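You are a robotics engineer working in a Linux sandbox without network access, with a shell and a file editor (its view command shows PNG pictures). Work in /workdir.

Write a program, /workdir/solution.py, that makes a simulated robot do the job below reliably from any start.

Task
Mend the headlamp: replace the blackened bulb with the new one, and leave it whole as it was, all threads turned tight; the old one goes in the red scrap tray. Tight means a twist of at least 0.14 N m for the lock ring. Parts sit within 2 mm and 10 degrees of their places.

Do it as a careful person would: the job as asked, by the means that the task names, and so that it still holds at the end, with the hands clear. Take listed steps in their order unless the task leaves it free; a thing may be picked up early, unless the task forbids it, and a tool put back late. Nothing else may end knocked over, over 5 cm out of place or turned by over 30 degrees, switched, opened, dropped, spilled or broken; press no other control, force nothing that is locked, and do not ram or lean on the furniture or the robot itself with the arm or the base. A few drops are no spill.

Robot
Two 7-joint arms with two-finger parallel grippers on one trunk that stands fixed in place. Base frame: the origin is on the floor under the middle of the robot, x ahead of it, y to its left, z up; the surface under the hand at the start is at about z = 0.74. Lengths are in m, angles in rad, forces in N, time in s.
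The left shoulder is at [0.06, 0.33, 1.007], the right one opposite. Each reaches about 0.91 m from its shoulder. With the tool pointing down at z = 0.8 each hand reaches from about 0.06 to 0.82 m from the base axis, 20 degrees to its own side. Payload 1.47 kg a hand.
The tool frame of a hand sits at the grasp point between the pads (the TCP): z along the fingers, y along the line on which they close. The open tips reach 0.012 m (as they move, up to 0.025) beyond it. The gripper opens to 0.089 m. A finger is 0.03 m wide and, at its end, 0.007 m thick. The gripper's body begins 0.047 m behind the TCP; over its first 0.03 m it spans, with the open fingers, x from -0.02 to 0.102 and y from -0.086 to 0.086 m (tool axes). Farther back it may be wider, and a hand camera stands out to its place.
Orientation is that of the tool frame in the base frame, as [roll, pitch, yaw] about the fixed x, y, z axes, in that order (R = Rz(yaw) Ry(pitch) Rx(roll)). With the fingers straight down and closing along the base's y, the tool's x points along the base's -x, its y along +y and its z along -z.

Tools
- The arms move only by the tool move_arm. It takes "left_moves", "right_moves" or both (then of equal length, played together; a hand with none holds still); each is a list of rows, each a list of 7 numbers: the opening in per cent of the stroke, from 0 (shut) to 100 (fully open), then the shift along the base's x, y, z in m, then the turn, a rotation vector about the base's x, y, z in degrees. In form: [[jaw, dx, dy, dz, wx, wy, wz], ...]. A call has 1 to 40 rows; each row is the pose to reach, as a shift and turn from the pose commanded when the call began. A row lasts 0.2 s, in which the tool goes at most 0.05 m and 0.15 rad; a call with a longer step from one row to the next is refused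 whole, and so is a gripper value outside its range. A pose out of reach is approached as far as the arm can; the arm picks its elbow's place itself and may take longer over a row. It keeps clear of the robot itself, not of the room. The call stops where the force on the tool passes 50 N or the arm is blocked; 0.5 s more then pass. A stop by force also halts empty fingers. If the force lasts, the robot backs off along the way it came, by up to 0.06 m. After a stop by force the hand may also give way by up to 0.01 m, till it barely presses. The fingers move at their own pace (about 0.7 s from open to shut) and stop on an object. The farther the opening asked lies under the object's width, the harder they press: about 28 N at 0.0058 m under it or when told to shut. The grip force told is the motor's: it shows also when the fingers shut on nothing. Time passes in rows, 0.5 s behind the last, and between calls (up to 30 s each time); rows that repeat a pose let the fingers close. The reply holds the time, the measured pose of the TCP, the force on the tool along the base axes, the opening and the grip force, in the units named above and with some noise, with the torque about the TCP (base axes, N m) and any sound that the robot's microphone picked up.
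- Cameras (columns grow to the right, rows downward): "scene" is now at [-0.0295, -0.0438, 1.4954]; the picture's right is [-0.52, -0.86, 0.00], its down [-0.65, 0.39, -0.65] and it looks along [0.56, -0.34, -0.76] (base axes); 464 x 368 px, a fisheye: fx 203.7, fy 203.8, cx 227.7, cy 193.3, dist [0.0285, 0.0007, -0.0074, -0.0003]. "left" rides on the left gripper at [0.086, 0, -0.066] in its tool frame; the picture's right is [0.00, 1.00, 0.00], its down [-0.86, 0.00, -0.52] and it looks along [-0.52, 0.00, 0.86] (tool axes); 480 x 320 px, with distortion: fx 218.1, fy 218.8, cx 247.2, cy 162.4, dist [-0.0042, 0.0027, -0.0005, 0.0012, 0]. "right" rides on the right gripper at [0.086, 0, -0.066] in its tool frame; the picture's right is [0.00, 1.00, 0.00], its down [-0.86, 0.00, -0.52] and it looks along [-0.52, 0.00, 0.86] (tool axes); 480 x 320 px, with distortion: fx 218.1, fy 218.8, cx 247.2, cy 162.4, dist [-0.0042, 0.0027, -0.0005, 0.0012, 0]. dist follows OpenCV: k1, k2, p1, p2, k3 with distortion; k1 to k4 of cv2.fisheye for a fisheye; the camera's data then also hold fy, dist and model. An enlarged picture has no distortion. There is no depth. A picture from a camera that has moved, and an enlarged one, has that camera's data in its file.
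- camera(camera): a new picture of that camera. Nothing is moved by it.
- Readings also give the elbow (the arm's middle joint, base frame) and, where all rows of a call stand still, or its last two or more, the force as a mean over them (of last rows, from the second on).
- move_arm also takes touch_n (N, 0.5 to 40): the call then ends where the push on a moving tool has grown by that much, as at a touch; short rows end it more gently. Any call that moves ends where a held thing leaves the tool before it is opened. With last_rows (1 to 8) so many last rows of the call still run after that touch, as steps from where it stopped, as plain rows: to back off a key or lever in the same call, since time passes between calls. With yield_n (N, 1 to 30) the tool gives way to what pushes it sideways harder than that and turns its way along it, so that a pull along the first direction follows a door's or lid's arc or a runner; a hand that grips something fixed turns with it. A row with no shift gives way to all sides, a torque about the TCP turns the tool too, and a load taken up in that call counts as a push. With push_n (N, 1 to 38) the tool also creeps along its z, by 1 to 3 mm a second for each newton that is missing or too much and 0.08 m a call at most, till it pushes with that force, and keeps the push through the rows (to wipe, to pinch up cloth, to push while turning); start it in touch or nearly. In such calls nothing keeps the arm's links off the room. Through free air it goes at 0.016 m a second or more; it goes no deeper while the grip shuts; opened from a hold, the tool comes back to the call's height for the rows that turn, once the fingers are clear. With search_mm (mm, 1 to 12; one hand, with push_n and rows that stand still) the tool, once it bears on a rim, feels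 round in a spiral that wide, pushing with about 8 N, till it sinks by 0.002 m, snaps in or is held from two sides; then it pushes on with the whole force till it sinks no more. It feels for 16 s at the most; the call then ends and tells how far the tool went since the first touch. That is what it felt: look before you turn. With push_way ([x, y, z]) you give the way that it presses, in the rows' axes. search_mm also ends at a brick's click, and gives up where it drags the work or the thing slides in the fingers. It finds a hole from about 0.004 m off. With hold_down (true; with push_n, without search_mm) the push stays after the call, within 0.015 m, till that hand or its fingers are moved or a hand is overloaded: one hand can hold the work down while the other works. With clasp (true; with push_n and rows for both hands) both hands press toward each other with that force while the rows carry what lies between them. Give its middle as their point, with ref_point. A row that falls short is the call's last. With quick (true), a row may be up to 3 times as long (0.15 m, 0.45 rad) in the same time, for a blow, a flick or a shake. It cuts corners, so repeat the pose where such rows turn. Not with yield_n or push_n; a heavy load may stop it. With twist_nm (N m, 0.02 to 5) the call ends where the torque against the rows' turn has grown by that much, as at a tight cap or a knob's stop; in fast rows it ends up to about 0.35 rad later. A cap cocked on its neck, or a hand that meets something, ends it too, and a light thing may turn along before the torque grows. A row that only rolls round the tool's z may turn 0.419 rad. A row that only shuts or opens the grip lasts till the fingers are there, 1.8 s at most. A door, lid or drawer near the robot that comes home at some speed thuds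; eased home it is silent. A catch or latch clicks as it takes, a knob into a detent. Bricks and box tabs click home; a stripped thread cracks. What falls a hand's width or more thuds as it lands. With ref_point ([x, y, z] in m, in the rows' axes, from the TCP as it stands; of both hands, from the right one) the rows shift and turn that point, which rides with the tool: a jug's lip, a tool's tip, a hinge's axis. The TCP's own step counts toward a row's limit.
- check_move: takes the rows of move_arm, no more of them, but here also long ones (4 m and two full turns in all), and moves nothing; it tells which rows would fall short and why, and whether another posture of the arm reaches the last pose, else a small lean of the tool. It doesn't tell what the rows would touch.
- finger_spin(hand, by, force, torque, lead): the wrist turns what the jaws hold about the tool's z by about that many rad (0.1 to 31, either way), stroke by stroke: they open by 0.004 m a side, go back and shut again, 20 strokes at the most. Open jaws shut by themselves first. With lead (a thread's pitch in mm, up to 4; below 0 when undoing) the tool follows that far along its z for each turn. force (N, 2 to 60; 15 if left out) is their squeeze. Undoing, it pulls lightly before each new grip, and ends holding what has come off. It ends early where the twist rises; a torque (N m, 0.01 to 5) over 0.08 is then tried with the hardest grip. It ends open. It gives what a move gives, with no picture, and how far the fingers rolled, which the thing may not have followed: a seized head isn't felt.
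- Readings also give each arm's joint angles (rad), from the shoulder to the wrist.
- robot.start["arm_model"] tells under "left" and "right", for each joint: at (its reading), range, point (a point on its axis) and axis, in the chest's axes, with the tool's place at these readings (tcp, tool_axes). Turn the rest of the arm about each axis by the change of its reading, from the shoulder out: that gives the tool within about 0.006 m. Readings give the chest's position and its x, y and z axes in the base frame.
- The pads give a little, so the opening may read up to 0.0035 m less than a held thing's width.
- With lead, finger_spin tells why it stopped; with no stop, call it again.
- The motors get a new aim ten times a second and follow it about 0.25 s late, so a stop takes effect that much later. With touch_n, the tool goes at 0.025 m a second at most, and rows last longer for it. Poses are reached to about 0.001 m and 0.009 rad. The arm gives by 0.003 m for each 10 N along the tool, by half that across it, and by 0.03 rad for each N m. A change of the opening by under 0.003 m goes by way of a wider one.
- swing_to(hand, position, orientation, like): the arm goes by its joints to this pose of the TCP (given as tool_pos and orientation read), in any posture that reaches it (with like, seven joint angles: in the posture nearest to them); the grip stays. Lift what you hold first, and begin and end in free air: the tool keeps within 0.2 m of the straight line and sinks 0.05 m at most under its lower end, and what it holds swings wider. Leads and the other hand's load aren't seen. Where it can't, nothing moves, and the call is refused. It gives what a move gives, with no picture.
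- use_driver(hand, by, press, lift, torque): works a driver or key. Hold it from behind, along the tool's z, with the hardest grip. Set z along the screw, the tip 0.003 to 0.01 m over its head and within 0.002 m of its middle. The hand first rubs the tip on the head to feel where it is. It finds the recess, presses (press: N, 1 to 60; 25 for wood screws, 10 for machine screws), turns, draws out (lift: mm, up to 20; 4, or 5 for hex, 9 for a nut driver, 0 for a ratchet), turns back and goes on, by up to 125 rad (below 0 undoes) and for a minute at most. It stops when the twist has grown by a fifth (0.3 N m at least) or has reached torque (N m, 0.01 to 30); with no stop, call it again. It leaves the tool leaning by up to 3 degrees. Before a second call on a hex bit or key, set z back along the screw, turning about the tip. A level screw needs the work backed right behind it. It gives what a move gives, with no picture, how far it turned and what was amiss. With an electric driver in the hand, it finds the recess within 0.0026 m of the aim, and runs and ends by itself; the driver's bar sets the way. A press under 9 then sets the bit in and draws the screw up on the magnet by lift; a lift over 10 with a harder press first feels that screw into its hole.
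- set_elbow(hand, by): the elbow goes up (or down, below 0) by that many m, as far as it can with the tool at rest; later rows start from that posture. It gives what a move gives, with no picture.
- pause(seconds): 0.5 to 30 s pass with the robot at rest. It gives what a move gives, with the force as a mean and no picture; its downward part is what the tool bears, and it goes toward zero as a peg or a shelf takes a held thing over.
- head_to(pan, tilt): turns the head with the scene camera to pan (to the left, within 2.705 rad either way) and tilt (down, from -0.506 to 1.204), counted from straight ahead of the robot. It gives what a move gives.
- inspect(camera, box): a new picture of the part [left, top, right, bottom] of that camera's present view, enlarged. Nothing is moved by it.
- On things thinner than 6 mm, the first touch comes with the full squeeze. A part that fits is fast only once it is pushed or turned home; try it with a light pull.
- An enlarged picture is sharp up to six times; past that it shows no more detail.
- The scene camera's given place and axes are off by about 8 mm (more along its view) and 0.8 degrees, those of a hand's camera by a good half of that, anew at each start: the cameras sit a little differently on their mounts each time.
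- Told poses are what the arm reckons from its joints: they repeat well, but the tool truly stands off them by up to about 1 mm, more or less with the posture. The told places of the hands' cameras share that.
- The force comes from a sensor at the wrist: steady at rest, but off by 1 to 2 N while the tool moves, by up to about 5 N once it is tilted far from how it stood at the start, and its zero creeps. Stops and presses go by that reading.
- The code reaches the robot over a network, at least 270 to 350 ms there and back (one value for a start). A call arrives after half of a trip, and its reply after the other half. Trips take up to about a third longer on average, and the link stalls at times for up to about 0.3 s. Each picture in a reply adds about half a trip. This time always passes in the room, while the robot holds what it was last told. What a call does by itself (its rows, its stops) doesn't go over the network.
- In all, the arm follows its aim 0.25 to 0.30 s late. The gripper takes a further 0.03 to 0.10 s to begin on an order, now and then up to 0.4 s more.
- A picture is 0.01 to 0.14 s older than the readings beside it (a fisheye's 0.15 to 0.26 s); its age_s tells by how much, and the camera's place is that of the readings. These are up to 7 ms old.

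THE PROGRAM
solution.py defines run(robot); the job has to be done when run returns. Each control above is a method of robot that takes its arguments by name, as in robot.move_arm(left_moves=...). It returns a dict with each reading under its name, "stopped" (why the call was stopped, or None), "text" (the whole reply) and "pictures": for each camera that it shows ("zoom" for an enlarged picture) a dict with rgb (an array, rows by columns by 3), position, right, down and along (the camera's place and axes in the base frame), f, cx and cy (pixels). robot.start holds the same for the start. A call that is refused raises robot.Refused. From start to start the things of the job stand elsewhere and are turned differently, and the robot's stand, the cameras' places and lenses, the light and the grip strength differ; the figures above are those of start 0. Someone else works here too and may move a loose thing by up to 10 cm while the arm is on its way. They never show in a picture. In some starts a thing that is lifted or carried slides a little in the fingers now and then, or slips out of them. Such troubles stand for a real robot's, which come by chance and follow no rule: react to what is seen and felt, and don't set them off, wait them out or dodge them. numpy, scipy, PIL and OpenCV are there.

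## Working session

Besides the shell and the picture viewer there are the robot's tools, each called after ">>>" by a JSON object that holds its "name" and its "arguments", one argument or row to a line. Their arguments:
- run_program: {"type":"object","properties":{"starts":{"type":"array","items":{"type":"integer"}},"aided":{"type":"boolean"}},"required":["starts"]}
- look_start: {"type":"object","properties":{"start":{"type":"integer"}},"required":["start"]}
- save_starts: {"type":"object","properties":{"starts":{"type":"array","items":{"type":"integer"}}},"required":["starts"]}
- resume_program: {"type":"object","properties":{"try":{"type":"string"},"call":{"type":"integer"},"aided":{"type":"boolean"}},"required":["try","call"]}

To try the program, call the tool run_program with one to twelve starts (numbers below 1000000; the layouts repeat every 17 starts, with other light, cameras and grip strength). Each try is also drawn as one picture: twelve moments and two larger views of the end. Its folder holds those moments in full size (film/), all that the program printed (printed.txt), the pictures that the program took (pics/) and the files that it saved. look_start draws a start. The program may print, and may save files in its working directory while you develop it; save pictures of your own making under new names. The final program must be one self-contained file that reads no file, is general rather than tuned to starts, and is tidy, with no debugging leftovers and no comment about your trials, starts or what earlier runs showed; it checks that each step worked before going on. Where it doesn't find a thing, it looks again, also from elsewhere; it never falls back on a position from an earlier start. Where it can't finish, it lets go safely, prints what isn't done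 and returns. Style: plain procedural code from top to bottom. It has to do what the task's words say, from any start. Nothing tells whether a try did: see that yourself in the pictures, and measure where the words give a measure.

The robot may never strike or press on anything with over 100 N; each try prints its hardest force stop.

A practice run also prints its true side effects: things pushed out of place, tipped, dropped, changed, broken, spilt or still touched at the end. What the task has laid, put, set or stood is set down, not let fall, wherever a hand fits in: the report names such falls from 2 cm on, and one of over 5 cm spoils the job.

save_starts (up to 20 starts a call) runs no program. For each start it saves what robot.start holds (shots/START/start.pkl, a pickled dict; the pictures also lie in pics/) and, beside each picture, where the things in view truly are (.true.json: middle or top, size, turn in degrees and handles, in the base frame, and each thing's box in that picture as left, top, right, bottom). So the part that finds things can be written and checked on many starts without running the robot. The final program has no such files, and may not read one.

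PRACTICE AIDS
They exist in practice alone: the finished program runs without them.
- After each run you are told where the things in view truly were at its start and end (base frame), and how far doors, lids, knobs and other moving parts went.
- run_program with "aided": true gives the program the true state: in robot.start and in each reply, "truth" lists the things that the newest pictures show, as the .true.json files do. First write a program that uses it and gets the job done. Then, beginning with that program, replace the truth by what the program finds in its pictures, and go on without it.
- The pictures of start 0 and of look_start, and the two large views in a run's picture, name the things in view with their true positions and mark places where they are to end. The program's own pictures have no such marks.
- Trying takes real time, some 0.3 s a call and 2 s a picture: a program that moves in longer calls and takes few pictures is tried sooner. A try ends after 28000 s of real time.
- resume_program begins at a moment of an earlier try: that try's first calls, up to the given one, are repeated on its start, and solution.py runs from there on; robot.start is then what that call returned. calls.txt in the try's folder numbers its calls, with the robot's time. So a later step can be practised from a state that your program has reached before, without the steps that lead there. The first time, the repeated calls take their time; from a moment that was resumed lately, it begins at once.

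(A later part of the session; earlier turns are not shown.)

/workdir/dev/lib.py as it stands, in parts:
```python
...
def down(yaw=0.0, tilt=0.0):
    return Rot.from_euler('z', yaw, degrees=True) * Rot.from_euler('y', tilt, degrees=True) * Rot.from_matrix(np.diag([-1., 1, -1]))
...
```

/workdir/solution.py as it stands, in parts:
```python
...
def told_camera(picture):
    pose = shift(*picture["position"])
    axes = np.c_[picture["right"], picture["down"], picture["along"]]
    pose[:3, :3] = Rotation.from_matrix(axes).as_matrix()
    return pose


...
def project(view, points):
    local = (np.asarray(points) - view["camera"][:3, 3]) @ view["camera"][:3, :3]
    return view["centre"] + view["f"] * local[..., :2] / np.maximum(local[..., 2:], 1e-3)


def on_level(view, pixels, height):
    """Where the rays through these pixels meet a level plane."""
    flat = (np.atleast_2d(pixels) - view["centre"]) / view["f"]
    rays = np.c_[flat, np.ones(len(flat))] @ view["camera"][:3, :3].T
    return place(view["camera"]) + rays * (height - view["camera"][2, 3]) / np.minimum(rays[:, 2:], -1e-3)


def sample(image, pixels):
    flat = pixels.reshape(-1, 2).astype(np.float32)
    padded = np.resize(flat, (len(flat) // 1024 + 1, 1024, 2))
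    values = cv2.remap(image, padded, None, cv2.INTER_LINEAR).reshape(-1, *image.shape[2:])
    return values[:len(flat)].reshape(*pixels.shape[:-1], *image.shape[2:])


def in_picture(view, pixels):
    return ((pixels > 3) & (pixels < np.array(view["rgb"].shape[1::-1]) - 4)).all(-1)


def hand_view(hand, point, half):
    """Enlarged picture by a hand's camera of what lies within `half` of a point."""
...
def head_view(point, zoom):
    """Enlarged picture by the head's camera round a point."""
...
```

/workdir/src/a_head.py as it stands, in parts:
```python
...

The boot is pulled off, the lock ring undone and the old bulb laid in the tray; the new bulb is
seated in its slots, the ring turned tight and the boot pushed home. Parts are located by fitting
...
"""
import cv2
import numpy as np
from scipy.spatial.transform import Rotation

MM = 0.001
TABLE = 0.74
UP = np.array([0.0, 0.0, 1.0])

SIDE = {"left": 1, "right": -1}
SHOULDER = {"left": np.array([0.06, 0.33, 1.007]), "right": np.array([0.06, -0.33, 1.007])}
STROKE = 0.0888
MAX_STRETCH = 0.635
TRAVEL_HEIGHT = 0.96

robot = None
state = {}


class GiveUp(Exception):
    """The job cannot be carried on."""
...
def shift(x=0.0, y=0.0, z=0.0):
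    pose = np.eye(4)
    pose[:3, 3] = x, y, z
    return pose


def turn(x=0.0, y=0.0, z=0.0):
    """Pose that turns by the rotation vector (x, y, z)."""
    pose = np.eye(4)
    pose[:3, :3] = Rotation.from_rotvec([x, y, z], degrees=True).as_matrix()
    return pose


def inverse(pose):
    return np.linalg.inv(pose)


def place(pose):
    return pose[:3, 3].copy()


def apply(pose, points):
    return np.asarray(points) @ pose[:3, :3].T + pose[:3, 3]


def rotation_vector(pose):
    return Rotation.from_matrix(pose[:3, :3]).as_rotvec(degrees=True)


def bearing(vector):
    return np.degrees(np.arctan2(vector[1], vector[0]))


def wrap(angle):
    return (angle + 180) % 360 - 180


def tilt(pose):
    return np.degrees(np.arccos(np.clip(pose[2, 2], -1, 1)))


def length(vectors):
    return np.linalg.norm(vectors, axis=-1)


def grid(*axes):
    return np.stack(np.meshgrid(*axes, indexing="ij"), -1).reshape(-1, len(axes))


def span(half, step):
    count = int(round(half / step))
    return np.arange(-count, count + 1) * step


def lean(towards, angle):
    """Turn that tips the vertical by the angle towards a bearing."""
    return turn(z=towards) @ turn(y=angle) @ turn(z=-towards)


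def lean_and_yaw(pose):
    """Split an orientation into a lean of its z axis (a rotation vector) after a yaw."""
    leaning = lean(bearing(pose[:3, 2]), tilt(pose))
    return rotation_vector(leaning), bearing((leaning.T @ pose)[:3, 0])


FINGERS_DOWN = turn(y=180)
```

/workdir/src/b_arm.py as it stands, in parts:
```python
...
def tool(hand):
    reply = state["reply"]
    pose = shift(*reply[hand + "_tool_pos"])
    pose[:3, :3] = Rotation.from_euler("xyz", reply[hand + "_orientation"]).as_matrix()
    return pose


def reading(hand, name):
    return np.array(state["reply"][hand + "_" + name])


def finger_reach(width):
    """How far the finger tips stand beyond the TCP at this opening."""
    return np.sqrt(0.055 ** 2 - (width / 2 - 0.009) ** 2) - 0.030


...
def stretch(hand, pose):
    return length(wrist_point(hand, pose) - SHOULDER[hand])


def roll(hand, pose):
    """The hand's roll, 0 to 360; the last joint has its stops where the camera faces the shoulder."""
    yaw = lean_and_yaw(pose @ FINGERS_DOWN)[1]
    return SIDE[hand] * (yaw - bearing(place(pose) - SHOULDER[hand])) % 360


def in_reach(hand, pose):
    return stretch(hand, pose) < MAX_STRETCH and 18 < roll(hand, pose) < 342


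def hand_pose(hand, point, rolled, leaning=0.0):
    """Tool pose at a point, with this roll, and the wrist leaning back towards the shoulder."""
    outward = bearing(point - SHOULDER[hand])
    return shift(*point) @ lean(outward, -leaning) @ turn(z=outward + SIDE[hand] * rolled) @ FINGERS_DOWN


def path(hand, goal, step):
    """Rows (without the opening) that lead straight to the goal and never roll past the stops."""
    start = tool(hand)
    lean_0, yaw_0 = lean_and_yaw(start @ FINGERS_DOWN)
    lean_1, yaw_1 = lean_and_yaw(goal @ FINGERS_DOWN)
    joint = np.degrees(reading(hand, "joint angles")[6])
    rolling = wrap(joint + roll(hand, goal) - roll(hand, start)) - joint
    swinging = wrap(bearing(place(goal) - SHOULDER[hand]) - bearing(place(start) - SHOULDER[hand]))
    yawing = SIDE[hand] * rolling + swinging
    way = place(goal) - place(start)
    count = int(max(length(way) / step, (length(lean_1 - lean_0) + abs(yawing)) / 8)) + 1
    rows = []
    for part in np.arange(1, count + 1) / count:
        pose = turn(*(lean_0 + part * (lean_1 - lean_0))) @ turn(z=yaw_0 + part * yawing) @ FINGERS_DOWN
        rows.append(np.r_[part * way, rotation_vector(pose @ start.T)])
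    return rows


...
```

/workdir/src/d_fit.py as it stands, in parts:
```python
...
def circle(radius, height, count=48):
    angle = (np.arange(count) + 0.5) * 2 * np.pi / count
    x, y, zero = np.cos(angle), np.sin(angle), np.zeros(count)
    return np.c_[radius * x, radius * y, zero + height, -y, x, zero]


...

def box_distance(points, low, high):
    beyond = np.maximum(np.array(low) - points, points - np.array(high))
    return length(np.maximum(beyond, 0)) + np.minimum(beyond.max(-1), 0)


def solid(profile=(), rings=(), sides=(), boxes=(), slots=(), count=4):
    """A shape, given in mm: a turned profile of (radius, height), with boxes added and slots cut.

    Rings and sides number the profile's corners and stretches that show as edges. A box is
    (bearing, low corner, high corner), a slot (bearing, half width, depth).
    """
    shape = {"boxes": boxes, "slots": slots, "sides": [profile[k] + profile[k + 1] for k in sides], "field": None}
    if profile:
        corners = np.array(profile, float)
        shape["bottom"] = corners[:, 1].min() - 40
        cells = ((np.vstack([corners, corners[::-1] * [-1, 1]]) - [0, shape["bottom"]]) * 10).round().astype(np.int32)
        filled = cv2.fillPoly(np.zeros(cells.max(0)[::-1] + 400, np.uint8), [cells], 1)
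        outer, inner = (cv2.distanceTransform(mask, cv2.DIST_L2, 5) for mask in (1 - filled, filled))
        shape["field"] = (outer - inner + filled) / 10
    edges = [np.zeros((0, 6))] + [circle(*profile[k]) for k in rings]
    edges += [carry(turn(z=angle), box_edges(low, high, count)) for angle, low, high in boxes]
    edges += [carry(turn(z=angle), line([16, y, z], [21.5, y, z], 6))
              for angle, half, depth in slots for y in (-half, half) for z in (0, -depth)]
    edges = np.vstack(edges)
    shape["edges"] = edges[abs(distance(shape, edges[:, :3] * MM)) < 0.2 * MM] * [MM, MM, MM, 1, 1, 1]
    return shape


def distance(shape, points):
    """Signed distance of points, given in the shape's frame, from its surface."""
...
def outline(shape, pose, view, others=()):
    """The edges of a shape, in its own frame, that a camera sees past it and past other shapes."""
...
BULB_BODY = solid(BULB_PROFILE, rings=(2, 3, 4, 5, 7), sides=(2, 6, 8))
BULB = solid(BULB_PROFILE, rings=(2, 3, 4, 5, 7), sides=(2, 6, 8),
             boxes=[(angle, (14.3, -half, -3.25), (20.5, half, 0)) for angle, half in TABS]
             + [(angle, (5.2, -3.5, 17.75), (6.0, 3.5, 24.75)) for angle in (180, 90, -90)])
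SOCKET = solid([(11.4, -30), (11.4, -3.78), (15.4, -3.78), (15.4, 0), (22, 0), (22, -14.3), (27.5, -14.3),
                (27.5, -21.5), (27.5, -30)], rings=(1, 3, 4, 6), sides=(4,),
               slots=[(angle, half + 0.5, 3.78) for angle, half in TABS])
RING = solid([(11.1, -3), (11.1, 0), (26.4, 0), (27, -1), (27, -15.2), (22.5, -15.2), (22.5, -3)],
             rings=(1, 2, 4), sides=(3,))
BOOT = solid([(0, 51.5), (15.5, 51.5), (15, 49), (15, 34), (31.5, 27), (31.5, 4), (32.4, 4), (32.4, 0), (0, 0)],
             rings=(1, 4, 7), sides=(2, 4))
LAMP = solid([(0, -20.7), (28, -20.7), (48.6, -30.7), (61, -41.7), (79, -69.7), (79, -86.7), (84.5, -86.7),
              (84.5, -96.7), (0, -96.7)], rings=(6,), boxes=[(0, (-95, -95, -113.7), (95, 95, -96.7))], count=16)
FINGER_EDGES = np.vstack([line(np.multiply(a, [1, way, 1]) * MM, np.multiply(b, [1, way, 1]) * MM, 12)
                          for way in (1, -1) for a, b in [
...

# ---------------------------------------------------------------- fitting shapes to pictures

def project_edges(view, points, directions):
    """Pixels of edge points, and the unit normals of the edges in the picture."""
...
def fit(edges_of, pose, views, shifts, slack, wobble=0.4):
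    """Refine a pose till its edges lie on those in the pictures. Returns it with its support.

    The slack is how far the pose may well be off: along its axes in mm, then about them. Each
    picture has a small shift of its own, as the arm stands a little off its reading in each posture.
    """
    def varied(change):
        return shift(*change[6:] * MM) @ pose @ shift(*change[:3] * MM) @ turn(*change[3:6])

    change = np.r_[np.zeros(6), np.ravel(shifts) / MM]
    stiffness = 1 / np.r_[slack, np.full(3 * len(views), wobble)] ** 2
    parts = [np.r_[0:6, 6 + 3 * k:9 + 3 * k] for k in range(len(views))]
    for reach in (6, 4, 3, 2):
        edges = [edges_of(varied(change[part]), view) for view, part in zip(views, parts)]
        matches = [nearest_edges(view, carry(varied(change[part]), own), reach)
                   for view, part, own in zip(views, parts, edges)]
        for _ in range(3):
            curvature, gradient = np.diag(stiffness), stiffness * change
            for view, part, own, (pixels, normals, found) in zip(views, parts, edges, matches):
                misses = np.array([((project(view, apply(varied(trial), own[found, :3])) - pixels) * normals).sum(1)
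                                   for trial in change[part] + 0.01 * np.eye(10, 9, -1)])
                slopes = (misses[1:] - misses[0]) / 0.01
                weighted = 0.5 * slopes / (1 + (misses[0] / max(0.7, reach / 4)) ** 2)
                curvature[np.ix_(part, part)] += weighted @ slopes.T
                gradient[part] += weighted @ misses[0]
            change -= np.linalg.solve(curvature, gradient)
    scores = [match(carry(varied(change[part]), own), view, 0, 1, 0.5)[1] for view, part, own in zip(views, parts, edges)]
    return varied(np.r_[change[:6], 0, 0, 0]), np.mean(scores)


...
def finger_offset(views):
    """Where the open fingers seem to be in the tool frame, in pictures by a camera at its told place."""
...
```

```bash
cd /workdir && python3 - <<'EOF'
s=open('src/a_head.py').read()
s=s.replace("""import cv2
import numpy as np
from scipy.spatial.transform import Rotation
""","""from functools import lru_cache

import cv2
import numpy as np
from scipy.spatial import cKDTree
from scipy.spatial.transform import Rotation
""").replace("""TRAVEL_HEIGHT = 0.96

robot = None
state = {}

""","""HOVER = 0.058
STAND_OFF = 0.04

robot = None
state = {}
things = {}


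class Setback(Exception):
    \"\"\"A step went wrong, and may be tried again.\"\"\"

""").replace("UP = np.array([0.0, 0.0, 1.0])\n","")
open('src/a_head.py','w').write(s)

s=open('src/b_arm.py').read()
a=s.index('def in_reach'); b=s.index('def hand_pose')
s=s[:a]+'''def in_reach(hand, pose, spare=0.0):
    margin = 18 + 0.4 * tilt(pose @ FINGERS_DOWN)
    return stretch(hand, pose) < MAX_STRETCH + spare and margin < roll(hand, pose) < 360 - margin


'''+s[b:]
a=s.index('def path')
s=s[:a]+'''def between(hand, start, goal, step, joint=None):
    """Poses on the straight way from start to goal, rolling the way that avoids the last joint's stops."""
    joint = roll(hand, start) - 180 if joint is None else joint
    rolling = roll(hand, goal) - roll(hand, start)
    rolling -= 360 * round((joint + rolling + 180 - roll(hand, goal)) / 360)
    swinging = wrap(bearing(place(goal) - SHOULDER[hand]) - bearing(place(start) - SHOULDER[hand]))
    yawing = SIDE[hand] * rolling + swinging
    lean_0, yaw_0 = lean_and_yaw(start @ FINGERS_DOWN)
    leaning = lean_and_yaw(goal @ FINGERS_DOWN)[0] - lean_0
    way = place(goal) - place(start)
    count = int(max(length(way) / step, (length(leaning) + abs(yawing)) / 7)) + 1
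    return [shift(*place(start) + part * way) @ turn(*lean_0 + part * leaning) @ turn(z=yaw_0 + part * yawing)
            @ FINGERS_DOWN for part in np.arange(1, count + 1) / count]


def play(hand, poses, **options):
    """Move through the poses with the present opening. Returns why the arm stopped short, if it did."""
    opening = float(np.clip(100 * state["opening"][hand] / STROKE, 0, 100))
    start = tool(hand)
    for first in range(0, len(poses), 40):
        part = poses[first:first + 40]
        rows = [[opening, *(place(pose) - place(start)).tolist(), *rotation_vector(pose @ start.T).tolist()]
                for pose in part]
        state["reply"] = robot.move_arm(**{hand + "_moves": rows}, **options)
        if state["held"] and reading(hand, "width") < PARTS[state["held"]]["width"] - 6 * MM:
            raise Setback(f"the {state['held']} has slipped out of the fingers")
        if state["reply"]["stopped"]:
            return state["reply"]["stopped"]
        start = part[-1]
    return None


def move(hand, goal, step=0.03, **options):
    poses = between(hand, tool(hand), goal, step, np.degrees(reading(hand, "joint angles")[6]))
    return play(hand, poses + poses[-1:] * 2, **options)


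def set_opening(hand, width):
    state["opening"][hand] = width
    play(hand, [tool(hand)] * 2)
'''
open('src/b_arm.py','w').write(s)

s=open('src/d_fit.py').read()
s=s.replace("return shift(*change[6:] * MM) @ pose @ shift(*change[:3] * MM) @ turn(*change[3:6])","return shift(*(change[:3] + change[6:]) * MM) @ pose @ turn(*change[3:6])")
s=s.replace("along its axes in mm, then about them.","along the base's axes in mm, then about its own.")
s=s.replace('''* [MM, MM, MM, 1, 1, 1]
    return shape''','''* [MM, MM, MM, 1, 1, 1]
    shape["points"] = MM * np.vstack([circle(*corner, 12)[:, :3] for corner in profile]
                                     + [apply(turn(z=angle), box_points(low, high)) for angle, low, high in boxes])
    return shape''')
s=s.replace('''def box_distance''','''def box_points(low, high):
    return grid(*[np.linspace(a, b, int(np.sqrt(b - a) / 2) + 2) for a, b in zip(low, high)])


def box_distance''')
s=s.replace('''FINGER_EDGES =''','''TRAY = solid(boxes=[(angle, (half - 4, -across, 0), (half, across, 26))
                    for angle, half, across in ((0, 70, 55), (90, 55, 70), (180, 70, 55), (270, 55, 70))])
FINGER_EDGES =''')
s=s.replace('''

# ---------------------------------------------------------------- fitting''','''

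@lru_cache
def gripper(width, fingers_only=False):
    """The hand's shape in the tool frame, at an opening given in mm."""
    pad, tip = width / 2, finger_reach(width * MM) / MM
    finger = [((-10, pad, tip - 5), (10, pad + 8, tip)), ((-15.5, pad, tip - 40), (15.5, pad + 13.5, tip - 6))]
    body = [((-16, 0, -47), (16, pad + 42, tip - 45)), ((-36, 0, -150), (36, 62, -47))]
    boxes = [(angle, *box) for angle in (0, 180) for box in finger + ([] if fingers_only else body)]
    return solid(boxes=boxes + ([] if fingers_only else [(0, (36, -24, -100), (104, 24, -47))]))


# ---------------------------------------------------------------- fitting''')
open('src/d_fit.py','w').write(s)
EOF
cat > src/e_find.py <<'EOF'


# ---------------------------------------------------------------- what stands out in a picture

def disc(radius, thickness=-1):
    radius = int(radius)
    return cv2.circle(np.zeros((2 * radius + 1,) * 2, np.uint8), (radius, radius), radius, 1, thickness)


def pixels_per_mm(view):
    middle = on_level(view, np.array(view["rgb"].shape[1::-1]) / 2, TABLE + 0.04)[0]
    return view["f"] * MM / length(middle - place(view["camera"]))


def log_colours(view):
    return np.log(cv2.GaussianBlur(view["rgb"].astype(np.float32), (0, 0), 1.0) + 6)


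def brass(view):
    """Map of small patches that are yellower than their surroundings, as a bulb's blades are."""
    scale, colours = pixels_per_mm(view), log_colours(view)
    small = cv2.morphologyEx(colours[..., :2].min(2) - colours[..., 2], cv2.MORPH_TOPHAT, disc(7 * scale)) ** 2
    return cv2.GaussianBlur(small, (0, 0), 3.5 * scale) - 3.5 * cv2.GaussianBlur(small, (0, 0), 12 * scale)


def paleness(view, sign=1):
    """Map of patches the size of the ring that are paler than everything round them."""
    scale = pixels_per_mm(view)
    tone = sign * cv2.GaussianBlur(log_colours(view).mean(2), (0, 0), 12 * scale)
    return tone - cv2.dilate(tone, disc(60 * scale, 1))


def darkness(view):
    return paleness(view, -1)


def seen_in(view, measure, points):
    """A view's measure at the points; not a number where it does not show them."""
    pixels = project(view, points)
    return np.where(in_picture(view, pixels), sample(measure(view), pixels), np.nan)


def largest_patch(mask):
    """Pixels of the largest connected part of a mask."""
    _, labels = cv2.connectedComponents(cv2.morphologyEx(mask.astype(np.uint8), cv2.MORPH_OPEN, disc(1)))
    return np.argwhere(labels == 1 + np.bincount(labels.ravel(), minlength=2)[1:].argmax())[:, ::-1]


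def tray_in(view):
    """Pose of the red tray's floor, with x along its length; None if the picture does not show it."""
    colours = log_colours(view)
    pixels = largest_patch(colours[..., 0] - colours[..., 1] > 0.7)
    if len(pixels) < 100:
        return None
    middle, size, angle = cv2.minAreaRect(on_level(view, pixels, TABLE + 0.02)[:, :2].astype(np.float32))
    return shift(*middle, TABLE + 0.004) @ turn(z=angle + 90 * (size[1] > size[0]))


# Of each part: the width at which it is held, the height in its frame that the fingers must stay
# above, the height of what stands out in a picture, and the support that a fit must have.
PARTS = {
    "boot": {"shape": BOOT, "width": 0.030, "floor": 0.034, "mark": 0.026, "measure": darkness, "support": 0.45},
    "ring": {"shape": RING, "width": 0.055, "floor": -0.0152, "mark": -0.005, "measure": paleness, "support": 0.45},
    "old bulb": {"shape": BULB, "width": 0.018, "floor": 0.0, "mark": 0.021, "measure": brass, "support": 0.35},
    "new bulb": {"shape": BULB, "width": 0.018, "floor": 0.0, "mark": 0.021, "measure": brass, "support": 0.35},
}
SHAPES = {"lamp": LAMP, "socket": SOCKET, "tray": TRAY, **{name: part["shape"] for name, part in PARTS.items()}}
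SEAT = {"boot": shift(z=-20.7 * MM), "ring": shift(z=3.2 * MM), "bulb": shift(z=-0.55 * MM)}


def mark(name, pose):
    return apply(pose, [0, 0, PARTS[name]["mark"]])


def standing(but=()):
    """Shapes and poses of the things that are known and not in the hand."""
    return [(SHAPES[name], pose) for name, pose in things.items() if name != state["held"] and name not in but]


# ---------------------------------------------------------------- moving clear of things

def clearance(points, but=()):
    """The least distance of the points from the table and from what stands on it."""
    gaps = [points[:, 2].min() - TABLE]
    gaps += [np.maximum(area.query(points[:, :2])[0], points[:, 2] - top).min() for area, top in state["clutter"]]
    gaps += [distance(shape, apply(inverse(pose), points)).min() for shape, pose in standing(but)]
    return min(gaps)


def hand_points(hand):
    """Points all over the hand and what it holds, in the tool frame."""
    points = gripper(round(float(reading(hand, "width")) / MM))["points"]
    if state["held"]:
        points = np.vstack([points, apply(state["in hand"], SHAPES[state["held"]]["points"])])
    return points


def travel(hand, goal):
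    """Go to a pose, rising and drawing back on the way as far as is needed to pass everything."""
    def drawn_back(pose, height):
        rise = max(0.0, height - pose[2, 3])
        inward = (SHOULDER[hand] - place(pose)) * [1, 1, 0]
        return shift(*(0.6 * rise + 0.2 * (height - lowest)) * inward / length(inward) + [0, 0, rise]) @ pose

    start, points = tool(hand), hand_points(hand)
    lowest = min(start[2, 3], goal[2, 3])
    wanted = min(0.02, 0.9 * clearance(apply(start, points)), 0.9 * clearance(apply(goal, points)))
    routes = []
    for height in lowest + np.arange(0, 0.25, 0.02):
        stops = [start, drawn_back(start, height), drawn_back(goal, height), goal]
        poses = [pose for a, b in zip(stops, stops[1:]) for pose in between(hand, a, b, 0.02)]
        routes.append((min(min(clearance(apply(pose, points)) - wanted, MAX_STRETCH + 0.012 - stretch(hand, pose))
                           for pose in poses), stops))
        if routes[-1][0] >= 0:
            break
    for stop in max(routes, key=lambda route: route[0])[1][1:]:
        if not near(tool(hand), stop, 2 * MM, 1) and move(hand, stop):
            raise Setback(f"the {hand} arm was stopped on its way")
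    if not near(tool(hand), goal, 8 * MM, 3):
        state["unreached"].append(goal)
        raise Setback(f"the {hand} arm fell short of its goal")


def near(pose, other, far, angle):
    return length(place(pose) - place(other)) < far and length(rotation_vector(pose @ other.T)) < angle


def rest_pose(hand):
    return hand_pose(hand, np.array([0.32, 0.40 * SIDE[hand], 1.05]), 45)


def rest(hand):
    if not near(tool(hand), rest_pose(hand), 0.01, 5):
        travel(hand, rest_pose(hand))


def use_hand(hand):
    """Bring the other hand out of the way. On first use, find the camera's true place from the fingers."""
    rest("right" if hand == "left" else "left")
    for y in (0.25, 0.35, 0.15):
        if hand in state["calibrated"]:
            return
        travel(hand, hand_pose(hand, np.array([0.40, y * SIDE[hand], 0.97]), 45))
        views = [hand_view(hand, apply(tool(hand), [0, way * 0.05, -0.005]), 0.036) for way in (1, -1)]
        offset, support = finger_offset([dict(view, camera=state["mount"][hand]) for view in views])
        if support > 0.35:
            state["mount"][hand] = inverse(offset) @ state["mount"][hand]
            state["calibrated"].add(hand)


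def nearer_hand(point):
    return "left" if point[1] > 0.015 else "right"


# ---------------------------------------------------------------- looking for things

def survey():
    """Map the table from the head's camera: the tray, the leaflet, and whatever else stands there."""
    for hand in SIDE:
        rest(hand)
    robot.head_to(pan=0.0, tilt=0.85)
    state["head"] = robot.camera(camera="scene")["pictures"]["scene"]
    view = head_view([0.55, 0.0, TABLE], 1.7)
    xs, ys = np.arange(0.2, 1.15, 0.005), span(0.7, 0.005)
    cells = grid(xs, ys, [TABLE]).reshape(len(xs), len(ys), 3)
    colours = sample(log_colours(view), project(view, cells))
    colours -= np.median(colours[20:110, 70:210], axis=(0, 1))
    tone = colours.mean(2)
    paper = cv2.fillConvexPoly(np.zeros(tone.shape, np.uint8), cv2.convexHull(largest_patch(tone > 0.42)), 1) > 0
    state["coloured"] = cells[length(colours - tone[..., None]) > 0.2]
    state["clutter"] = [(cKDTree(cells[paper][:, :2]), TABLE + 0.28)]
    things["tray"] = tray_in(view)
    if things["tray"] is None:
        del things["tray"]
        raise GiveUp("the scrap tray is not in sight")


def note_clutter():
    """Coloured things other than the lamp and the tray count as obstacles."""
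    cells = state["coloured"]
    other = (abs(cells - place(things["lamp"]))[:, :2].max(1) > 0.135) & (length(cells - place(things["tray"])) > 0.125)
    state["clutter"].append((cKDTree(cells[other, :2]), TABLE + 0.05))


def unclaimed(name, points):
    """Which points do not belong to another part that looks the same."""
    twins = [mark(other, pose) for other, pose in things.items() if other != name and SHAPES[other] is SHAPES[name]]
    return np.all([length((points - twin)[:, :2]) > 0.035 for twin in twins] + [np.ones(len(points), bool)], axis=0)


def spots_from_head(name, height):
    """The likeliest places of a part, as the head's camera sees them."""
    for hand in SIDE:
        rest(hand)
    points = grid(np.arange(0.26, 0.9, 0.003), np.arange(-0.5, 0.6, 0.003), [height])
    views = [head_view([x, y, TABLE], 4) for x, y in grid([0.42, 0.74], [-0.28, 0.05, 0.38])]
    scores = np.nan_to_num(np.fmax.reduce([seen_in(view, PARTS[name]["measure"], points) for view in views]))
    scores *= unclaimed(name, points)
    for _ in range(3):
        spot = points[scores.argmax()]
        scores *= length(points - spot) > 0.08
        yield spot


def viewpoint(hand, point, rolled):
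    """A free pose with this roll from which the hand's camera looks straight at a point."""
    points = hand_points(hand)
    for leaning, far in sorted(grid(np.arange(0, 50, 3), [0.21, 0.24, 0.27, 0.3]).tolist(), key=lambda v: v[0] + 300 * v[1]):
        pose = hand_pose(hand, point, rolled, leaning)
        camera = pose @ state["mount"][hand]
        pose = shift(*point - apply(camera, [0, 0, far])) @ pose
        if in_reach(hand, pose) and clearance(apply(pose, points)) > 0.025:
            return pose
    return None


def views_round(name, spot, hunt):
    """Close pictures of a spot from three sides. When hunting, it moves to what looks most like the part."""
    hand = nearer_hand(spot)
    use_hand(hand)
    points = grid(spot[0] + span(0.13, 0.003), spot[1] + span(0.13, 0.003), TABLE + np.arange(0.005, 0.15, 0.003))
    points = points[unclaimed(name, points)]
    views, votes = [], -0.002 * length(points - spot)
    for rolled in (50, 145, 240)[::1 if roll(hand, tool(hand)) < 145 else -1]:
        pose = viewpoint(hand, spot, rolled)
        if pose is not None:
            travel(hand, pose)
            if hunt:
                scores = np.nan_to_num(seen_in(hand_view(hand, spot, 0.14), PARTS[name]["measure"], points))
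                votes = votes + np.sqrt(np.maximum(scores, 0))
                spot = points[votes.argmax()]
            views.append(hand_view(hand, spot, 0.055))
    return views, spot


def examine(name, spot, hunt):
    """The part's pose if it is at this spot, whichever way it lies; else None."""
    views, spot = views_round(name, spot, hunt)
    if len(views) < 2:
        return None
    part, others = PARTS[name], standing(but=[name])
    guesses = [shift(*spot) @ lean(towards, leaning) @ shift(z=-part["mark"]) for leaning in range(0, 181, 12)
               for towards in np.linspace(0, 360, 1 + int(30 * np.sin(np.radians(leaning))), endpoint=False)]
    guesses = [pose for pose in guesses if apply(pose, part["shape"]["points"])[:, 2].min() > TABLE - 0.02]
    if not guesses:
        return None
    if part["shape"] is BULB:
        pose, _ = locate(BULB_BODY, guesses, views, 9 * MM, [9, 9, 9, 8, 8, 1], others)
        pose, support = locate(BULB, [pose @ turn(z=angle) for angle in range(0, 360, 6)], views, 3 * MM, [5] * 6, others)
    else:
        pose, support = locate(part["shape"], guesses, views, 18 * MM, [20, 20, 20, 8, 8, 1], others)
    return pose if support > part["support"] else None


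def places_to_look(name, expected):
    """Spots where a part may be, the likeliest first, each with whether to hunt round it."""
    if expected is not None:
        yield mark(name, expected), False
        yield mark(name, expected), True
    for spot in spots_from_head(name, TABLE + (0.04 if "lamp" in things else 0.12)):
        yield spot, True
    middle = things["lamp"][:2, 3] if "lamp" in things else [0.6, 0.0]
    for x, y in sorted(grid([-0.32, -0.1, 0.12], [-0.33, -0.11, 0.11, 0.33]).tolist(), key=length):
        yield np.array([middle[0] + x, middle[1] + y, TABLE + 0.04]), True


def find(name):
    for spot, hunt in places_to_look(name, things.get(name)):
        pose = examine(name, spot, hunt)
        if pose is not None:
            things[name] = pose
            state["seen"].add(name)
            return
    raise GiveUp(f"the {name} cannot be found")


def glance(hand, name, pose, half, slack):
    """Fit a thing in one picture from where the hand is. Returns pose and support."""
    view = hand_view(hand, apply(pose, SHAPES[name]["points"].mean(0)), 0.042)
    others = standing(but=[name]) + [(gripper(round(float(reading(hand, "width")) / MM), True), tool(hand))]
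    if state["held"] not in (None, name):
        others.append((SHAPES[state["held"]], tool(hand) @ state["in hand"]))
    return locate(SHAPES[name], pose if isinstance(pose, list) else [pose], [view], half, slack, others)
EOF
cat > src/f_work.py <<'EOF'


# ---------------------------------------------------------------- planning a grip

@lru_cache
def grip(name, slant):
    """Tool pose in a part's frame, slanted about the closing line, with the fingers 2 mm over its floor."""
    tip = finger_reach(PARTS[name]["width"])
    pose = turn(y=slant) @ FINGERS_DOWN @ shift(6 * MM * np.sin(np.radians(slant)), 0, 8 * MM - tip)
    pad = [(way * x * MM, 0, tip - back * MM) for way in (1, -1) for x, back in ((10, 0), (15.5, 7), (15.5, 28))]
    return shift(z=PARTS[name]["floor"] + 2 * MM - apply(pose, pad)[:, 2].min()) @ pose


def effort(hand, name, pose):
    """How awkward it is to take or leave the part with the tool at this pose; infinite if it cannot be done."""
    leaning = tilt(pose @ FINGERS_DOWN)
    if leaning > 58 or not in_reach(hand, pose):
        return np.inf
    above, back = shift(z=HOVER) @ pose, pose @ shift(z=-STAND_OFF)
    if not all(in_reach(hand, other, 7 * MM) for other in (above, back)):
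        return np.inf
    if any(near(other, unreached, 0.03, 20) for other in (above, back) for unreached in state["unreached"]):
        return np.inf
    points = gripper(round(PARTS[name]["width"] / MM) + 16)["points"]
    gap = min(clearance(apply(other, points), but=[name]) for other in (pose, above))
    return np.inf if gap < 0.5 * MM else 0.3 * leaning + 2 * max(0, 12 - gap / MM) + 0.02 * abs(roll(hand, pose) - 150)


def plan(name, goals, exact=None):
    """Choose a hand, a grip and a goal for a part.

    The goals are pairs of cost and pose, and leave the part's turn about its own axis open. An exact
    goal fixes that too, and is taken if it can be done easily.
    """
    plans = [(np.inf,)]
    for hand in SIDE:
        for slant in sorted(SLANTS, key=abs) if name != "ring" else [0]:
            if abs(slant) * 0.3 > min(plans, key=first)[0]:
                break
            held = grip(name, slant)
            taking = {angle: 0.3 * abs(slant) + effort(hand, name, things[name] @ turn(z=angle) @ held)
                      for angle in range(0, 360, 10)}
            angle = min(taking, key=taking.get)
            if taking[angle] == np.inf:
                continue
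            plans += [(taking[angle] + cost + effort(hand, name, goal @ held), hand, turn(z=angle) @ held,
                       goal @ turn(z=-angle)) for cost, goal in goals]
            plans += [(taking[angle] + effort(hand, name, exact @ turn(z=angle) @ held), hand, turn(z=angle) @ held, exact)
                      for angle in taking if exact is not None and taking[angle] < np.inf]
    best = min(plans, key=first)
    if best[0] == np.inf:
        raise Setback(f"there is no way to take hold of the {name}")
    return best[1:]


def first(items):
    return items[0]


SLANTS = [way * slant for way in (1, -1) for slant in (8, 16, 25, 35, 45, 55, 65, 75, 85, 95)] + [0]


def resting(name, point, leanings, cost):
    """Goals with the part's middle over a point on a level surface, at these leanings in all directions."""
    goals = []
    for leaning, towards in grid(leanings, range(0, 360, 20)):
        pose = turn(z=towards) @ turn(y=leaning)
        points = apply(pose, SHAPES[name]["points"])
        low, high = points.min(0), points.max(0)
        goals.append((cost(abs(leaning)), shift(*point - np.r_[(low + high)[:2] / 2, low[2]]) @ pose))
    return goals


def free_place(name):
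    """A bare place on the table near the lamp, well away from everything else."""
    lamp = place(things["lamp"])
    points = grid(np.arange(0.38, 0.62, 0.01), span(0.35, 0.01), [TABLE])
    room = [area.query(points[:, :2])[0] / 0.09 for area, _ in state["clutter"]]
    room += [length((points - place(pose))[:, :2]) / {"lamp": 0.2, "tray": 0.17}.get(other, 0.14)
             for other, pose in things.items() if other != name]
    from_shoulder = length(points - SHOULDER[nearer_hand(lamp)])
    return points[(3 * np.minimum(np.min(room, 0), 1) - length(points - lamp) - 2 * np.maximum(from_shoulder, 0.66)).argmax()]


def parking(name, cost=0):
    """Goals on the bare table: upright, or for a bulb lying down."""
    return resting(name, free_place(name), [79, -79] if SHAPES[name] is BULB else [0], lambda leaning: cost)


def on_lamp(seat, cost=0):
    return [(cost, things["lamp"] @ seat @ turn(z=angle)) for angle in range(0, 360, 10)]


# ---------------------------------------------------------------- handling

def grasp(hand, name, held):
    """Take hold of a part with this grip, after a last look from close by."""
    part = PARTS[name]
    use_hand(hand)
    travel(hand, things[name] @ held @ shift(z=-STAND_OFF))
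    set_opening(hand, part["width"] + 0.016)
    state["seen"].discard(name)
    pose, support = glance(hand, name, things[name], 5 * MM, [3, 3, 0.1, 0.3, 0.3, 1])
    if support < part["support"] or not near(pose, things[name], 6 * MM, 5):
        raise Setback(f"the {name} is no longer where it was")
    things[name] = pose
    move(hand, pose @ held @ shift(z=-STAND_OFF))
    if move(hand, pose @ held, step=0.008, touch_n=8):
        raise Setback(f"the fingers met something on their way to the {name}")
    move(hand, pose @ held)
    set_opening(hand, 0.0)
    if abs(reading(hand, "width") - part["width"]) > 3.5 * MM:
        raise Setback(f"the fingers did not close on the {name}")
    state["held"], state["in hand"] = name, inverse(tool(hand)) @ pose


def lift(hand, force=15):
    """Draw the held part straight up. Returns whether it came."""
    top = shift(z=HOVER) @ tool(hand)
    if move(hand, shift(z=0.012) @ tool(hand), step=0.002, touch_n=force):
        return False
    move(hand, top, step=0.015)
    return True


def measure_in_hand(hand):
    """See how the held part sits in the fingers, as it may have slid."""
    name = state["held"]
    pose, support = glance(hand, name, tool(hand) @ state["in hand"], 8 * MM, [5, 5, 5, 6, 6, 6])
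    if support > PARTS[name]["support"]:
        state["in hand"] = inverse(tool(hand)) @ pose


def tool_for(goal, height=0.0):
    return shift(z=height) @ goal @ inverse(state["in hand"])


def hover_over(hand, goal):
    travel(hand, tool_for(goal, HOVER))
    measure_in_hand(hand)


def lower(hand, goal, force=3):
    """Bring the held part down on its goal till it touches. Returns how far above the goal it then is."""
    move(hand, tool_for(goal, HOVER - 0.004))
    if not move(hand, tool_for(goal, 0.012), step=0.006, touch_n=force + 2):
        move(hand, tool_for(goal, 0.012))
        move(hand, tool_for(goal, -0.004), step=0.001, touch_n=force)
    return height_over(hand, goal)


def height_over(hand, goal):
    return (tool(hand) @ state["in hand"] - goal)[2, 3]


def release(hand):
    """Let go, and draw the fingers back."""
    name, state["held"] = state["held"], None
    things[name] = tool(hand) @ state["in hand"]
    set_opening(hand, PARTS[name]["width"] + 0.016)
    move(hand, tool(hand) @ shift(z=-STAND_OFF), step=0.01)


def set_down(hand, goal):
    hover_over(hand, goal)
    lower(hand, goal)
    release(hand)


def twist(hand, angle, step, lead=0.0, **options):
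    """Turn the held part about the upright through its middle, anticlockwise from above, rising by the lead."""
    middle = shift(*place(tool(hand) @ state["in hand"]))
    angles = np.linspace(0, angle, int(abs(angle) / step) + 2)[1:]
    return play(hand, [shift(z=lead * part / 360) @ middle @ turn(z=part) @ inverse(middle) @ tool(hand)
                       for part in angles], **options)


def room_to_turn(hand, way):
    """How far the hand can still turn anticlockwise (way 1) or clockwise (way -1)."""
    return max(0.0, 158 - way * SIDE[hand] * np.degrees(reading(hand, "joint angles")[6]))


def wind_back(hand, way):
    """Open, turn back as far as the wrist goes, and grip the ring afresh for a stroke this way."""
    state["held"] = None
    set_opening(hand, PARTS["ring"]["width"] + 0.012)
    twist(hand, -way * room_to_turn(hand, -way), 8)
    set_opening(hand, 0.0)
    if abs(reading(hand, "width") - PARTS["ring"]["width"]) > 3.5 * MM:
        raise Setback("the fingers did not close on the ring")
    state["held"] = "ring"


def recover(hand):
    """After a setback: put down what is still held, and bring the hand up into free air."""
    name = state["held"]
    if name and reading(hand, "width") > PARTS[name]["width"] - 6 * MM:
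        set_down(hand, min(parking(name), key=lambda goal: effort(hand, name, tool_for(goal[1])))[1])
    elif name:
        things[name], state["held"] = tool(hand) @ state["in hand"], None
    set_opening(hand, max(state["opening"][hand], float(reading(hand, "width")) + 0.016))
    move(hand, tool(hand) @ shift(z=-0.03), step=0.01)


# ---------------------------------------------------------------- the steps of the job

PITCH = 2.4 * MM
TIGHT = 0.22


def off_lamp(name):
    return length((things[name] - things["lamp"])[:2, 3]) > 0.12


def seated(name, seat, far, angle=5):
    error = inverse(things["lamp"] @ seat) @ things[name]
    return length(place(error)) < far and tilt(error) < angle


def find_lamp():
    """The boot shows where the lamp is; the lamp's turn follows later from the old bulb's tabs."""
    find("boot")
    things["lamp"] = things["socket"] = shift(*place(things["boot"])) @ inverse(SEAT["boot"])
    things["boot"] = things["lamp"] @ SEAT["boot"]
    note_clutter()


def take_off_boot():
    hand, held, goal = plan("boot", parking("boot"))
    grasp(hand, "boot", held)
    if not lift(hand, 30):
        release(hand)
        raise Setback("the boot does not come off")
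    set_down(hand, goal)


def take_off_ring():
    hand, held, goal = plan("ring", parking("ring"))
    grasp(hand, "ring", held)
    for _ in range(5):
        if not off_lamp("ring") and room_to_turn(hand, 1) < 250:
            wind_back(hand, 1)
        twist(hand, room_to_turn(hand, 1), 8, PITCH)
        gripping = tool(hand)
        if lift(hand, 5):
            return set_down(hand, goal)
        move(hand, gripping)
    release(hand)
    raise Setback("the ring does not come off")


def scrap_old_bulb():
    def in_tray():
        return resting("old bulb", place(things["tray"]), [way * leaning for way in (1, -1) for leaning in (78, 64, 50, 30)],
                       lambda leaning: 78 - leaning)

    hand, held, goal = plan("old bulb", in_tray() + parking("old bulb", 150))
    grasp(hand, "old bulb", held)
    if not lift(hand):
        release(hand)
        raise Setback("the old bulb is stuck")
    set_down(hand, goal)


def fit_new_bulb():
    seat = things["lamp"] @ SEAT["bulb"]
    hand, held, goal = plan("new bulb", on_lamp(SEAT["bulb"], 40) + parking("new bulb", 150), seat)
    grasp(hand, "new bulb", held)
    if not lift(hand):
        release(hand)
        raise Setback("the new bulb is stuck")
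    if length(place(goal) - place(seat)) > 0.01:
        return set_down(hand, goal)
    hover_over(hand, goal)
    socket, support = glance(hand, "socket", things["lamp"], 4 * MM, [3, 3, 0.3, 0.02, 0.02, 3])
    if support > 0.3:
        goal = socket @ inverse(things["lamp"]) @ goal
    lower(hand, goal, 5)
    release(hand)


def fit_ring():
    raise GiveUp("not written")


def work_on(name, step, done):
    """Repeat a step till a look at the part shows that it is done."""
    for _ in range(7):
        try:
            if name not in state["seen"]:
                find(name)
            if done():
                return
            step()
        except Setback as setback:
            print("Setback:", setback)
            recover(state["hand"])
    raise GiveUp(f"the {name} could not be put in its place")


def mend_lamp():
    survey()
    find_lamp()
    find("new bulb")
    work_on("boot", take_off_boot, lambda: off_lamp("boot"))
    things["ring"] = things["lamp"] @ SEAT["ring"]
    state["seen"].add("ring")
    work_on("ring", take_off_ring, lambda: off_lamp("ring"))
    things["old bulb"] = things["lamp"] @ SEAT["bulb"]
    find("old bulb")
    things["lamp"] = things["socket"] = shift(*place(things["old bulb"])) @ turn(z=bearing(things["old bulb"][:3, 0])) @ inverse(SEAT["bulb"])
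    work_on("old bulb", scrap_old_bulb, lambda: length((things["old bulb"] - things["tray"])[:2, 3]) < 0.06)
    work_on("new bulb", fit_new_bulb, lambda: seated("new bulb", SEAT["bulb"], 1.8 * MM))


def run(robot_to_use):
    global robot
    robot = robot_to_use
    things.clear()
    state.update({"reply": robot.start, "opening": dict.fromkeys(SIDE, STROKE), "held": None, "clutter": [],
                  "calibrated": set(), "seen": set(), "unreached": [], "hand": "left"})
    state["mount"] = {hand: inverse(tool(hand)) @ told_camera(robot.start["pictures"][hand]) for hand in SIDE}
    try:
        mend_lamp()
    except GiveUp as reason:
        print("Not done:", reason)
EOF
sed -i 's/    rest("right" if hand == "left" else "left")/    rest("right" if hand == "left" else "left")\n    state["hand"] = hand/' src/e_find.py
cat > dev/tail.py <<'EOF'


# ================= dev logging
import time as _time, pickle as _pickle, traceback as _tb
_log=None; _n=[0]
np.set_printoptions(precision=1,suppress=True,linewidth=200)
def L(*a):
    global _log
    if _log is None: _log=open('log.txt','w')
    print('%6.1f c%d'%(state['reply']['time'],_n[0]),*a,file=_log); _log.flush()
def P(p):
    r,y=lean_and_yaw(p); return '%s tilt %.1f@%.0f yaw %.1f'%(place(p)*1000,tilt(p),bearing(p[:3,2]),y)
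class _R:
    def __init__(s,r): s.r=r; s.start=r.start; s.Refused=r.Refused
    def __getattr__(s,k):
        def f(**a):
            _n[0]+=1; x=getattr(s.r,k)(**a)
            if k in('move_arm','pause','finger_spin'):
                h='left' if 'left_moves' in a else 'right' if 'right_moves' in a else state['hand']; state['reply']=x; T=tool(h)
                t=x['text']; heard=t[t.index('heard'):].split('\n')[0][:60] if 'heard' in t else ''
                L('   ',h[0],len(a.get(h+'_moves',[])),{q:v for q,v in a.items() if 'moves' not in q} or '',P(T@FINGERS_DOWN),'q7 %.0f roll %.0f st %.0f w %.1f'%(np.degrees(reading(h,'joint angles')[6]),roll(h,T),stretch(h,T)*1000,reading(h,'width')*1000),'F',reading(h,'contact_force'),'Mz %.3f'%reading(h,'wrist_torque')[2],x['stopped'] or '',heard)
            return x
        return f
_locate=locate
def locate(shape,guesses,views,half,slack,others=()):
    t=_time.time(); pose,sup=_locate(shape,guesses,views,half,slack,others)
    nm={id(v):k for k,v in SHAPES.items()}.get(id(shape),'body').split()[-1]
    L('LOCATE',nm,len(guesses),len(views),P(pose),'sup %.2f'%sup,('moved %s %s'%((place(pose)-place(guesses[0]))*1000,rotation_vector(pose@guesses[0].T))) if len(views)==1 else '','%.1fs'%(_time.time()-t))
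    ims=[]
    for v in views:
        im=v['rgb'].copy()
        for u in project(v,apply(pose,outline(shape,pose,v,others)[:,:3])): cv2.circle(im,tuple(np.clip(np.round(u*16),-9999,99999).astype(int).tolist()),8,(0,255,0),-1,cv2.LINE_AA,4)
        ims.append(im)
    if nm!='body':
        cv2.imwrite('fit_%03d_%s.jpg'%(_n[0],nm),np.hstack([cv2.resize(i,(480,320)) for i in ims])[...,::-1])
    ids={id(v):k for k,v in SHAPES.items()}
    _pickle.dump(dict(shape=nm,guesses=guesses,views=[{k:v[k] for k in('camera','f','centre','rgb')} for v in views],half=half,slack=slack,pose=pose,sup=sup,others=[(ids.get(id(s),s if s['field'] is None else None),p) for s,p in others]),open('fit_%03d_%s.pkl'%(_n[0],nm),'wb'))
    return pose,sup
def _wrap(k):
    f=globals()[k]
    def g(*a,**kw):
        t=_time.time(); L('>',k,*[x for x in a if isinstance(x,(str,int,float))])
        try: x=f(*a,**kw)
        except (Setback,GiveUp) as e:
            L('!!',k,e); raise
        if k=='plan': L('  plan',x[0],'tool',P(things[a[0]]@x[1]@FINGERS_DOWN),'slant %.0f'%tilt(x[1]@FINGERS_DOWN),'goal',P(x[2]),'%.1fs'%(_time.time()-t))
        if k=='lower': L('  over %.1f'%(x*1000))
        if k=='finger_offset': L('  cal',place(x[0])*1000,round(x[1],2))
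        if k=='measure_in_hand': L('  in hand',P(FINGERS_DOWN@state['in hand']))
        return x
    globals()[k]=g
for _k in 'plan grasp lift lower release find examine recover finger_offset measure_in_hand wind_back work_on'.split():
    if _k in globals(): _wrap(_k)
_run=run
def run(r):
    try: _run(_R(r))
    except Exception:
        L(_tb.format_exc()); raise
    finally:
        for k,p in things.items(): L('END',k,P(p))
        _pickle.dump(dict(things=things,state={k:v for k,v in state.items() if k not in('reply',)}),open('end.pkl','wb'))
EOF
cat > dev/build.sh <<'EOF'
#!/bin/bash
cd /workdir; cat src/*.py > final.py
if [ "$1" = final ]; then cp final.py solution.py; else cat final.py dev/tail.py $1 > solution.py; fi
python3 -c "import ast;ast.parse(open('/workdir/solution.py').read())" && python3 -c "import sys;sys.path.insert(0,'/workdir');import solution" && wc -l final.py
EOF
chmod +x dev/build.sh; dev/build.sh
```

```text
1097 final.py
```

>>> {"name": "run_program", "arguments": {
  "starts": [14]
}}

```text
start 14: the program crashed; ended at 30 s after 22 calls; force stops 0; side effects: none; picture: runs/014_start14/film.png
truly, at the start (base frame, m): new bulb middle [0.509, 0.168, 0.775], turned 125.0 degrees; rubber boot middle [0.66, -0.05, 0.859], turned -90.0 degrees; scrap top [0.66, -0.32, 0.744], turned -90.0 degrees; yellow marked input gear middle [0.34, 0.09, 0.748], turned -102.0 degrees; red scrap tray middle [0.66, -0.32, 0.755], turned -90.0 degrees
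truly, at the end (base frame, m): new bulb middle [0.509, 0.168, 0.775], turned 125.0 degrees; rubber boot middle [0.66, -0.05, 0.859], turned -90.0 degrees; scrap top [0.66, -0.32, 0.744], turned -90.0 degrees; leaflet middle [0.871, -0.14, 0.873], turned -93.0 degrees; bulb block middle [0.7, 0.2, 0.765], turned -90.0 degrees; red scrap tray middle [0.66, -0.32, 0.755], turned -90.0 degrees; yellow marked input gear middle [0.34, 0.09, 0.748], turned -102.0 degrees
Traceback (most recent call last):
  File "solution.py", line 1153, in run
    try: _run(_R(r))
         ~~~~^^^^^^^
  File "solution.py", line 1095, in run
    mend_lamp()
    ~~~~~~~~~^^
  File "solution.py", line 1074, in mend_lamp
    find_lamp()
    ~~~~~~~~~^^
  File "solution.py", line 993, in find_lamp
    find("boot")
    ~~~~^^^^^^^^
  File "solution.py", line 1140, in g
    try: x=f(*a,**kw)
           ~^^^^^^^^^
  File "solution.py", line 757, in find
    pose = examine(name, spot, hunt)
  File "solution.py", line 1140, in g
    try: x=f(*a,**kw)
           ~^^^^^^^^^
  File "solution.py", line 726, in examine
    views, spot = views_round(name, spot, hunt)
                  ~~~~~~~~~~~^^^^^^^^^^^^^^^^^^
  File "solution.py", line 715, in views_round
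    travel(hand, pose)
    ~~~~~~^^^^^^^^^^^^
  File "solution.py", line 608, in travel
    raise Setback(f"the {hand} arm fell short of its goal")
<run_path>.Setback: the right arm fell short of its goal
```

```bash
cd /workdir && wc -l src/*; cat runs/014_start14/log.txt | cut -c1-220 | head -40
```

```text
  106 src/a_head.py
   87 src/b_arm.py
   65 src/c_see.py
  229 src/d_fit.py
  284 src/e_find.py
  326 src/f_work.py
 1097 total
   3.3 c1     l 13  [ 320.   400.  1049.9] tilt 4.4@11 yaw 58.5 q7 -116 roll 43 st 364 w 88.7 F [ 0.  -0.2  0. ] Mz 0.000  
   4.8 c2     l 3  [ 319.7  399.8 1050.1] tilt 1.9@5 yaw 59.8 q7 -115 roll 45 st 355 w 88.7 F [0.1 0.  0. ] Mz 0.000  
   7.9 c3     r 11  [ 319.7 -400.1 1050.3] tilt 5.2@14 yaw -57.6 q7 -103 roll 42 st 364 w 88.7 F [-0.1  0.  -0.2] Mz 0.000  
   9.6 c4     r 4  [ 320.3 -399.9 1049.4] tilt 2.3@13 yaw -59.4 q7 -101 roll 44 st 355 w 88.7 F [ 0.2 -0.2 -0.1] Mz -0.010  
   9.6 c7 > find boot
   9.6 c13 > examine boot True
  17.9 c14     r 9  [ 399.5 -250.5  970.4] tilt 0.8@-93 yaw -32.1 q7 -111 roll 45 st 343 w 88.7 F [0.3 0.4 0.1] Mz 0.000  
  17.9 c16 > finger_offset
  17.9 c16   cal [-1.  -0.2  0.1] 0.48
  23.1 c17     r 14  [655.4 -22.2 972.6] tilt 3.2@38 yaw -21.8 q7 -140 roll 49 st 645 w 88.7 F [-0.2 -0.4 -0.1] Mz -0.010  
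  24.8 c18     r 4  [654.5 -22.  972. ] tilt 0.7@178 yaw -23.2 q7 -142 roll 51 st 627 w 88.7 F [0.1 0.1 0.1] Mz 0.000  
  28.2 c21     r 17  [671.9 -40.4 936.3] tilt 7.0@74 yaw -61.1 q7 -99 roll 86 st 647 w 88.7 F [-0.1  0.5 -0.1] Mz 0.000  
  29.7 c22     r 13  [676.3 -46.6 926.3] tilt 7.9@73 yaw -73.1 q7 -85 roll 98 st 648 w 88.7 F [0.3 0.  0.2] Mz -0.010  
  29.7 c22 !! examine the right arm fell short of its goal
  29.7 c22 !! find the right arm fell short of its goal
  29.7 c22 Traceback (most recent call last):
  File "solution.py", line 1153, in run
    try: _run(_R(r))
         ~~~~^^^^^^^
  File "solution.py", line 1095, in run
    mend_lamp()
    ~~~~~~~~~^^
  File "solution.py", line 1074, in mend_lamp
    find_lamp()
    ~~~~~~~~~^^
  File "solution.py", line 993, in find_lamp
    find("boot")
    ~~~~^^^^^^^^
  File "solution.py", line 1140, in g
    try: x=f(*a,**kw)
           ~^^^^^^^^^
  File "solution.py", line 757, in find
    pose = examine(name, spot, hunt)
  File "solution.py", line 1140, in g
    try: x=f(*a,**kw)
           ~^^^^^^^^^
  File "solution.py", line 726, in examine
    views, spot = views_round(name, spot, hunt)
                  ~~~~~~~~~~~^^^^^^^^^^^^^^^^^^
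  File "solution.py", line 715, in views_round
```

```bash
cd /workdir && sed -i 's/rotation_vector(pose @ start.T)/rotation_vector(pose @ inverse(start))/' src/b_arm.py && sed -i 's/rotation_vector(pose @ other.T)/rotation_vector(pose @ inverse(other))/' src/e_find.py && sed -i 's/rotation_vector(pose@guesses\[0\].T)/rotation_vector(pose@inverse(guesses[0]))/' dev/tail.py && grep -n '\.T\b' src/*.py && dev/build.sh
```

```text
src/a_head.py:61:    return np.asarray(points) @ pose[:3, :3].T + pose[:3, 3]
src/a_head.py:101:    return rotation_vector(leaning), bearing((leaning.T @ pose)[:3, 0])
src/c_see.py:25:    rays = np.c_[flat, np.ones(len(flat))] @ view["camera"][:3, :3].T
src/d_fit.py:19:    return np.c_[apply(pose, edges[:, :3]), edges[:, 3:] @ pose[:3, :3].T]
src/d_fit.py:156:    shifts = grid(span(half, step), span(half, step), [0]) @ view["camera"][:3, :3].T
src/d_fit.py:199:                curvature[np.ix_(part, part)] += weighted @ slopes.T
1097 final.py
```

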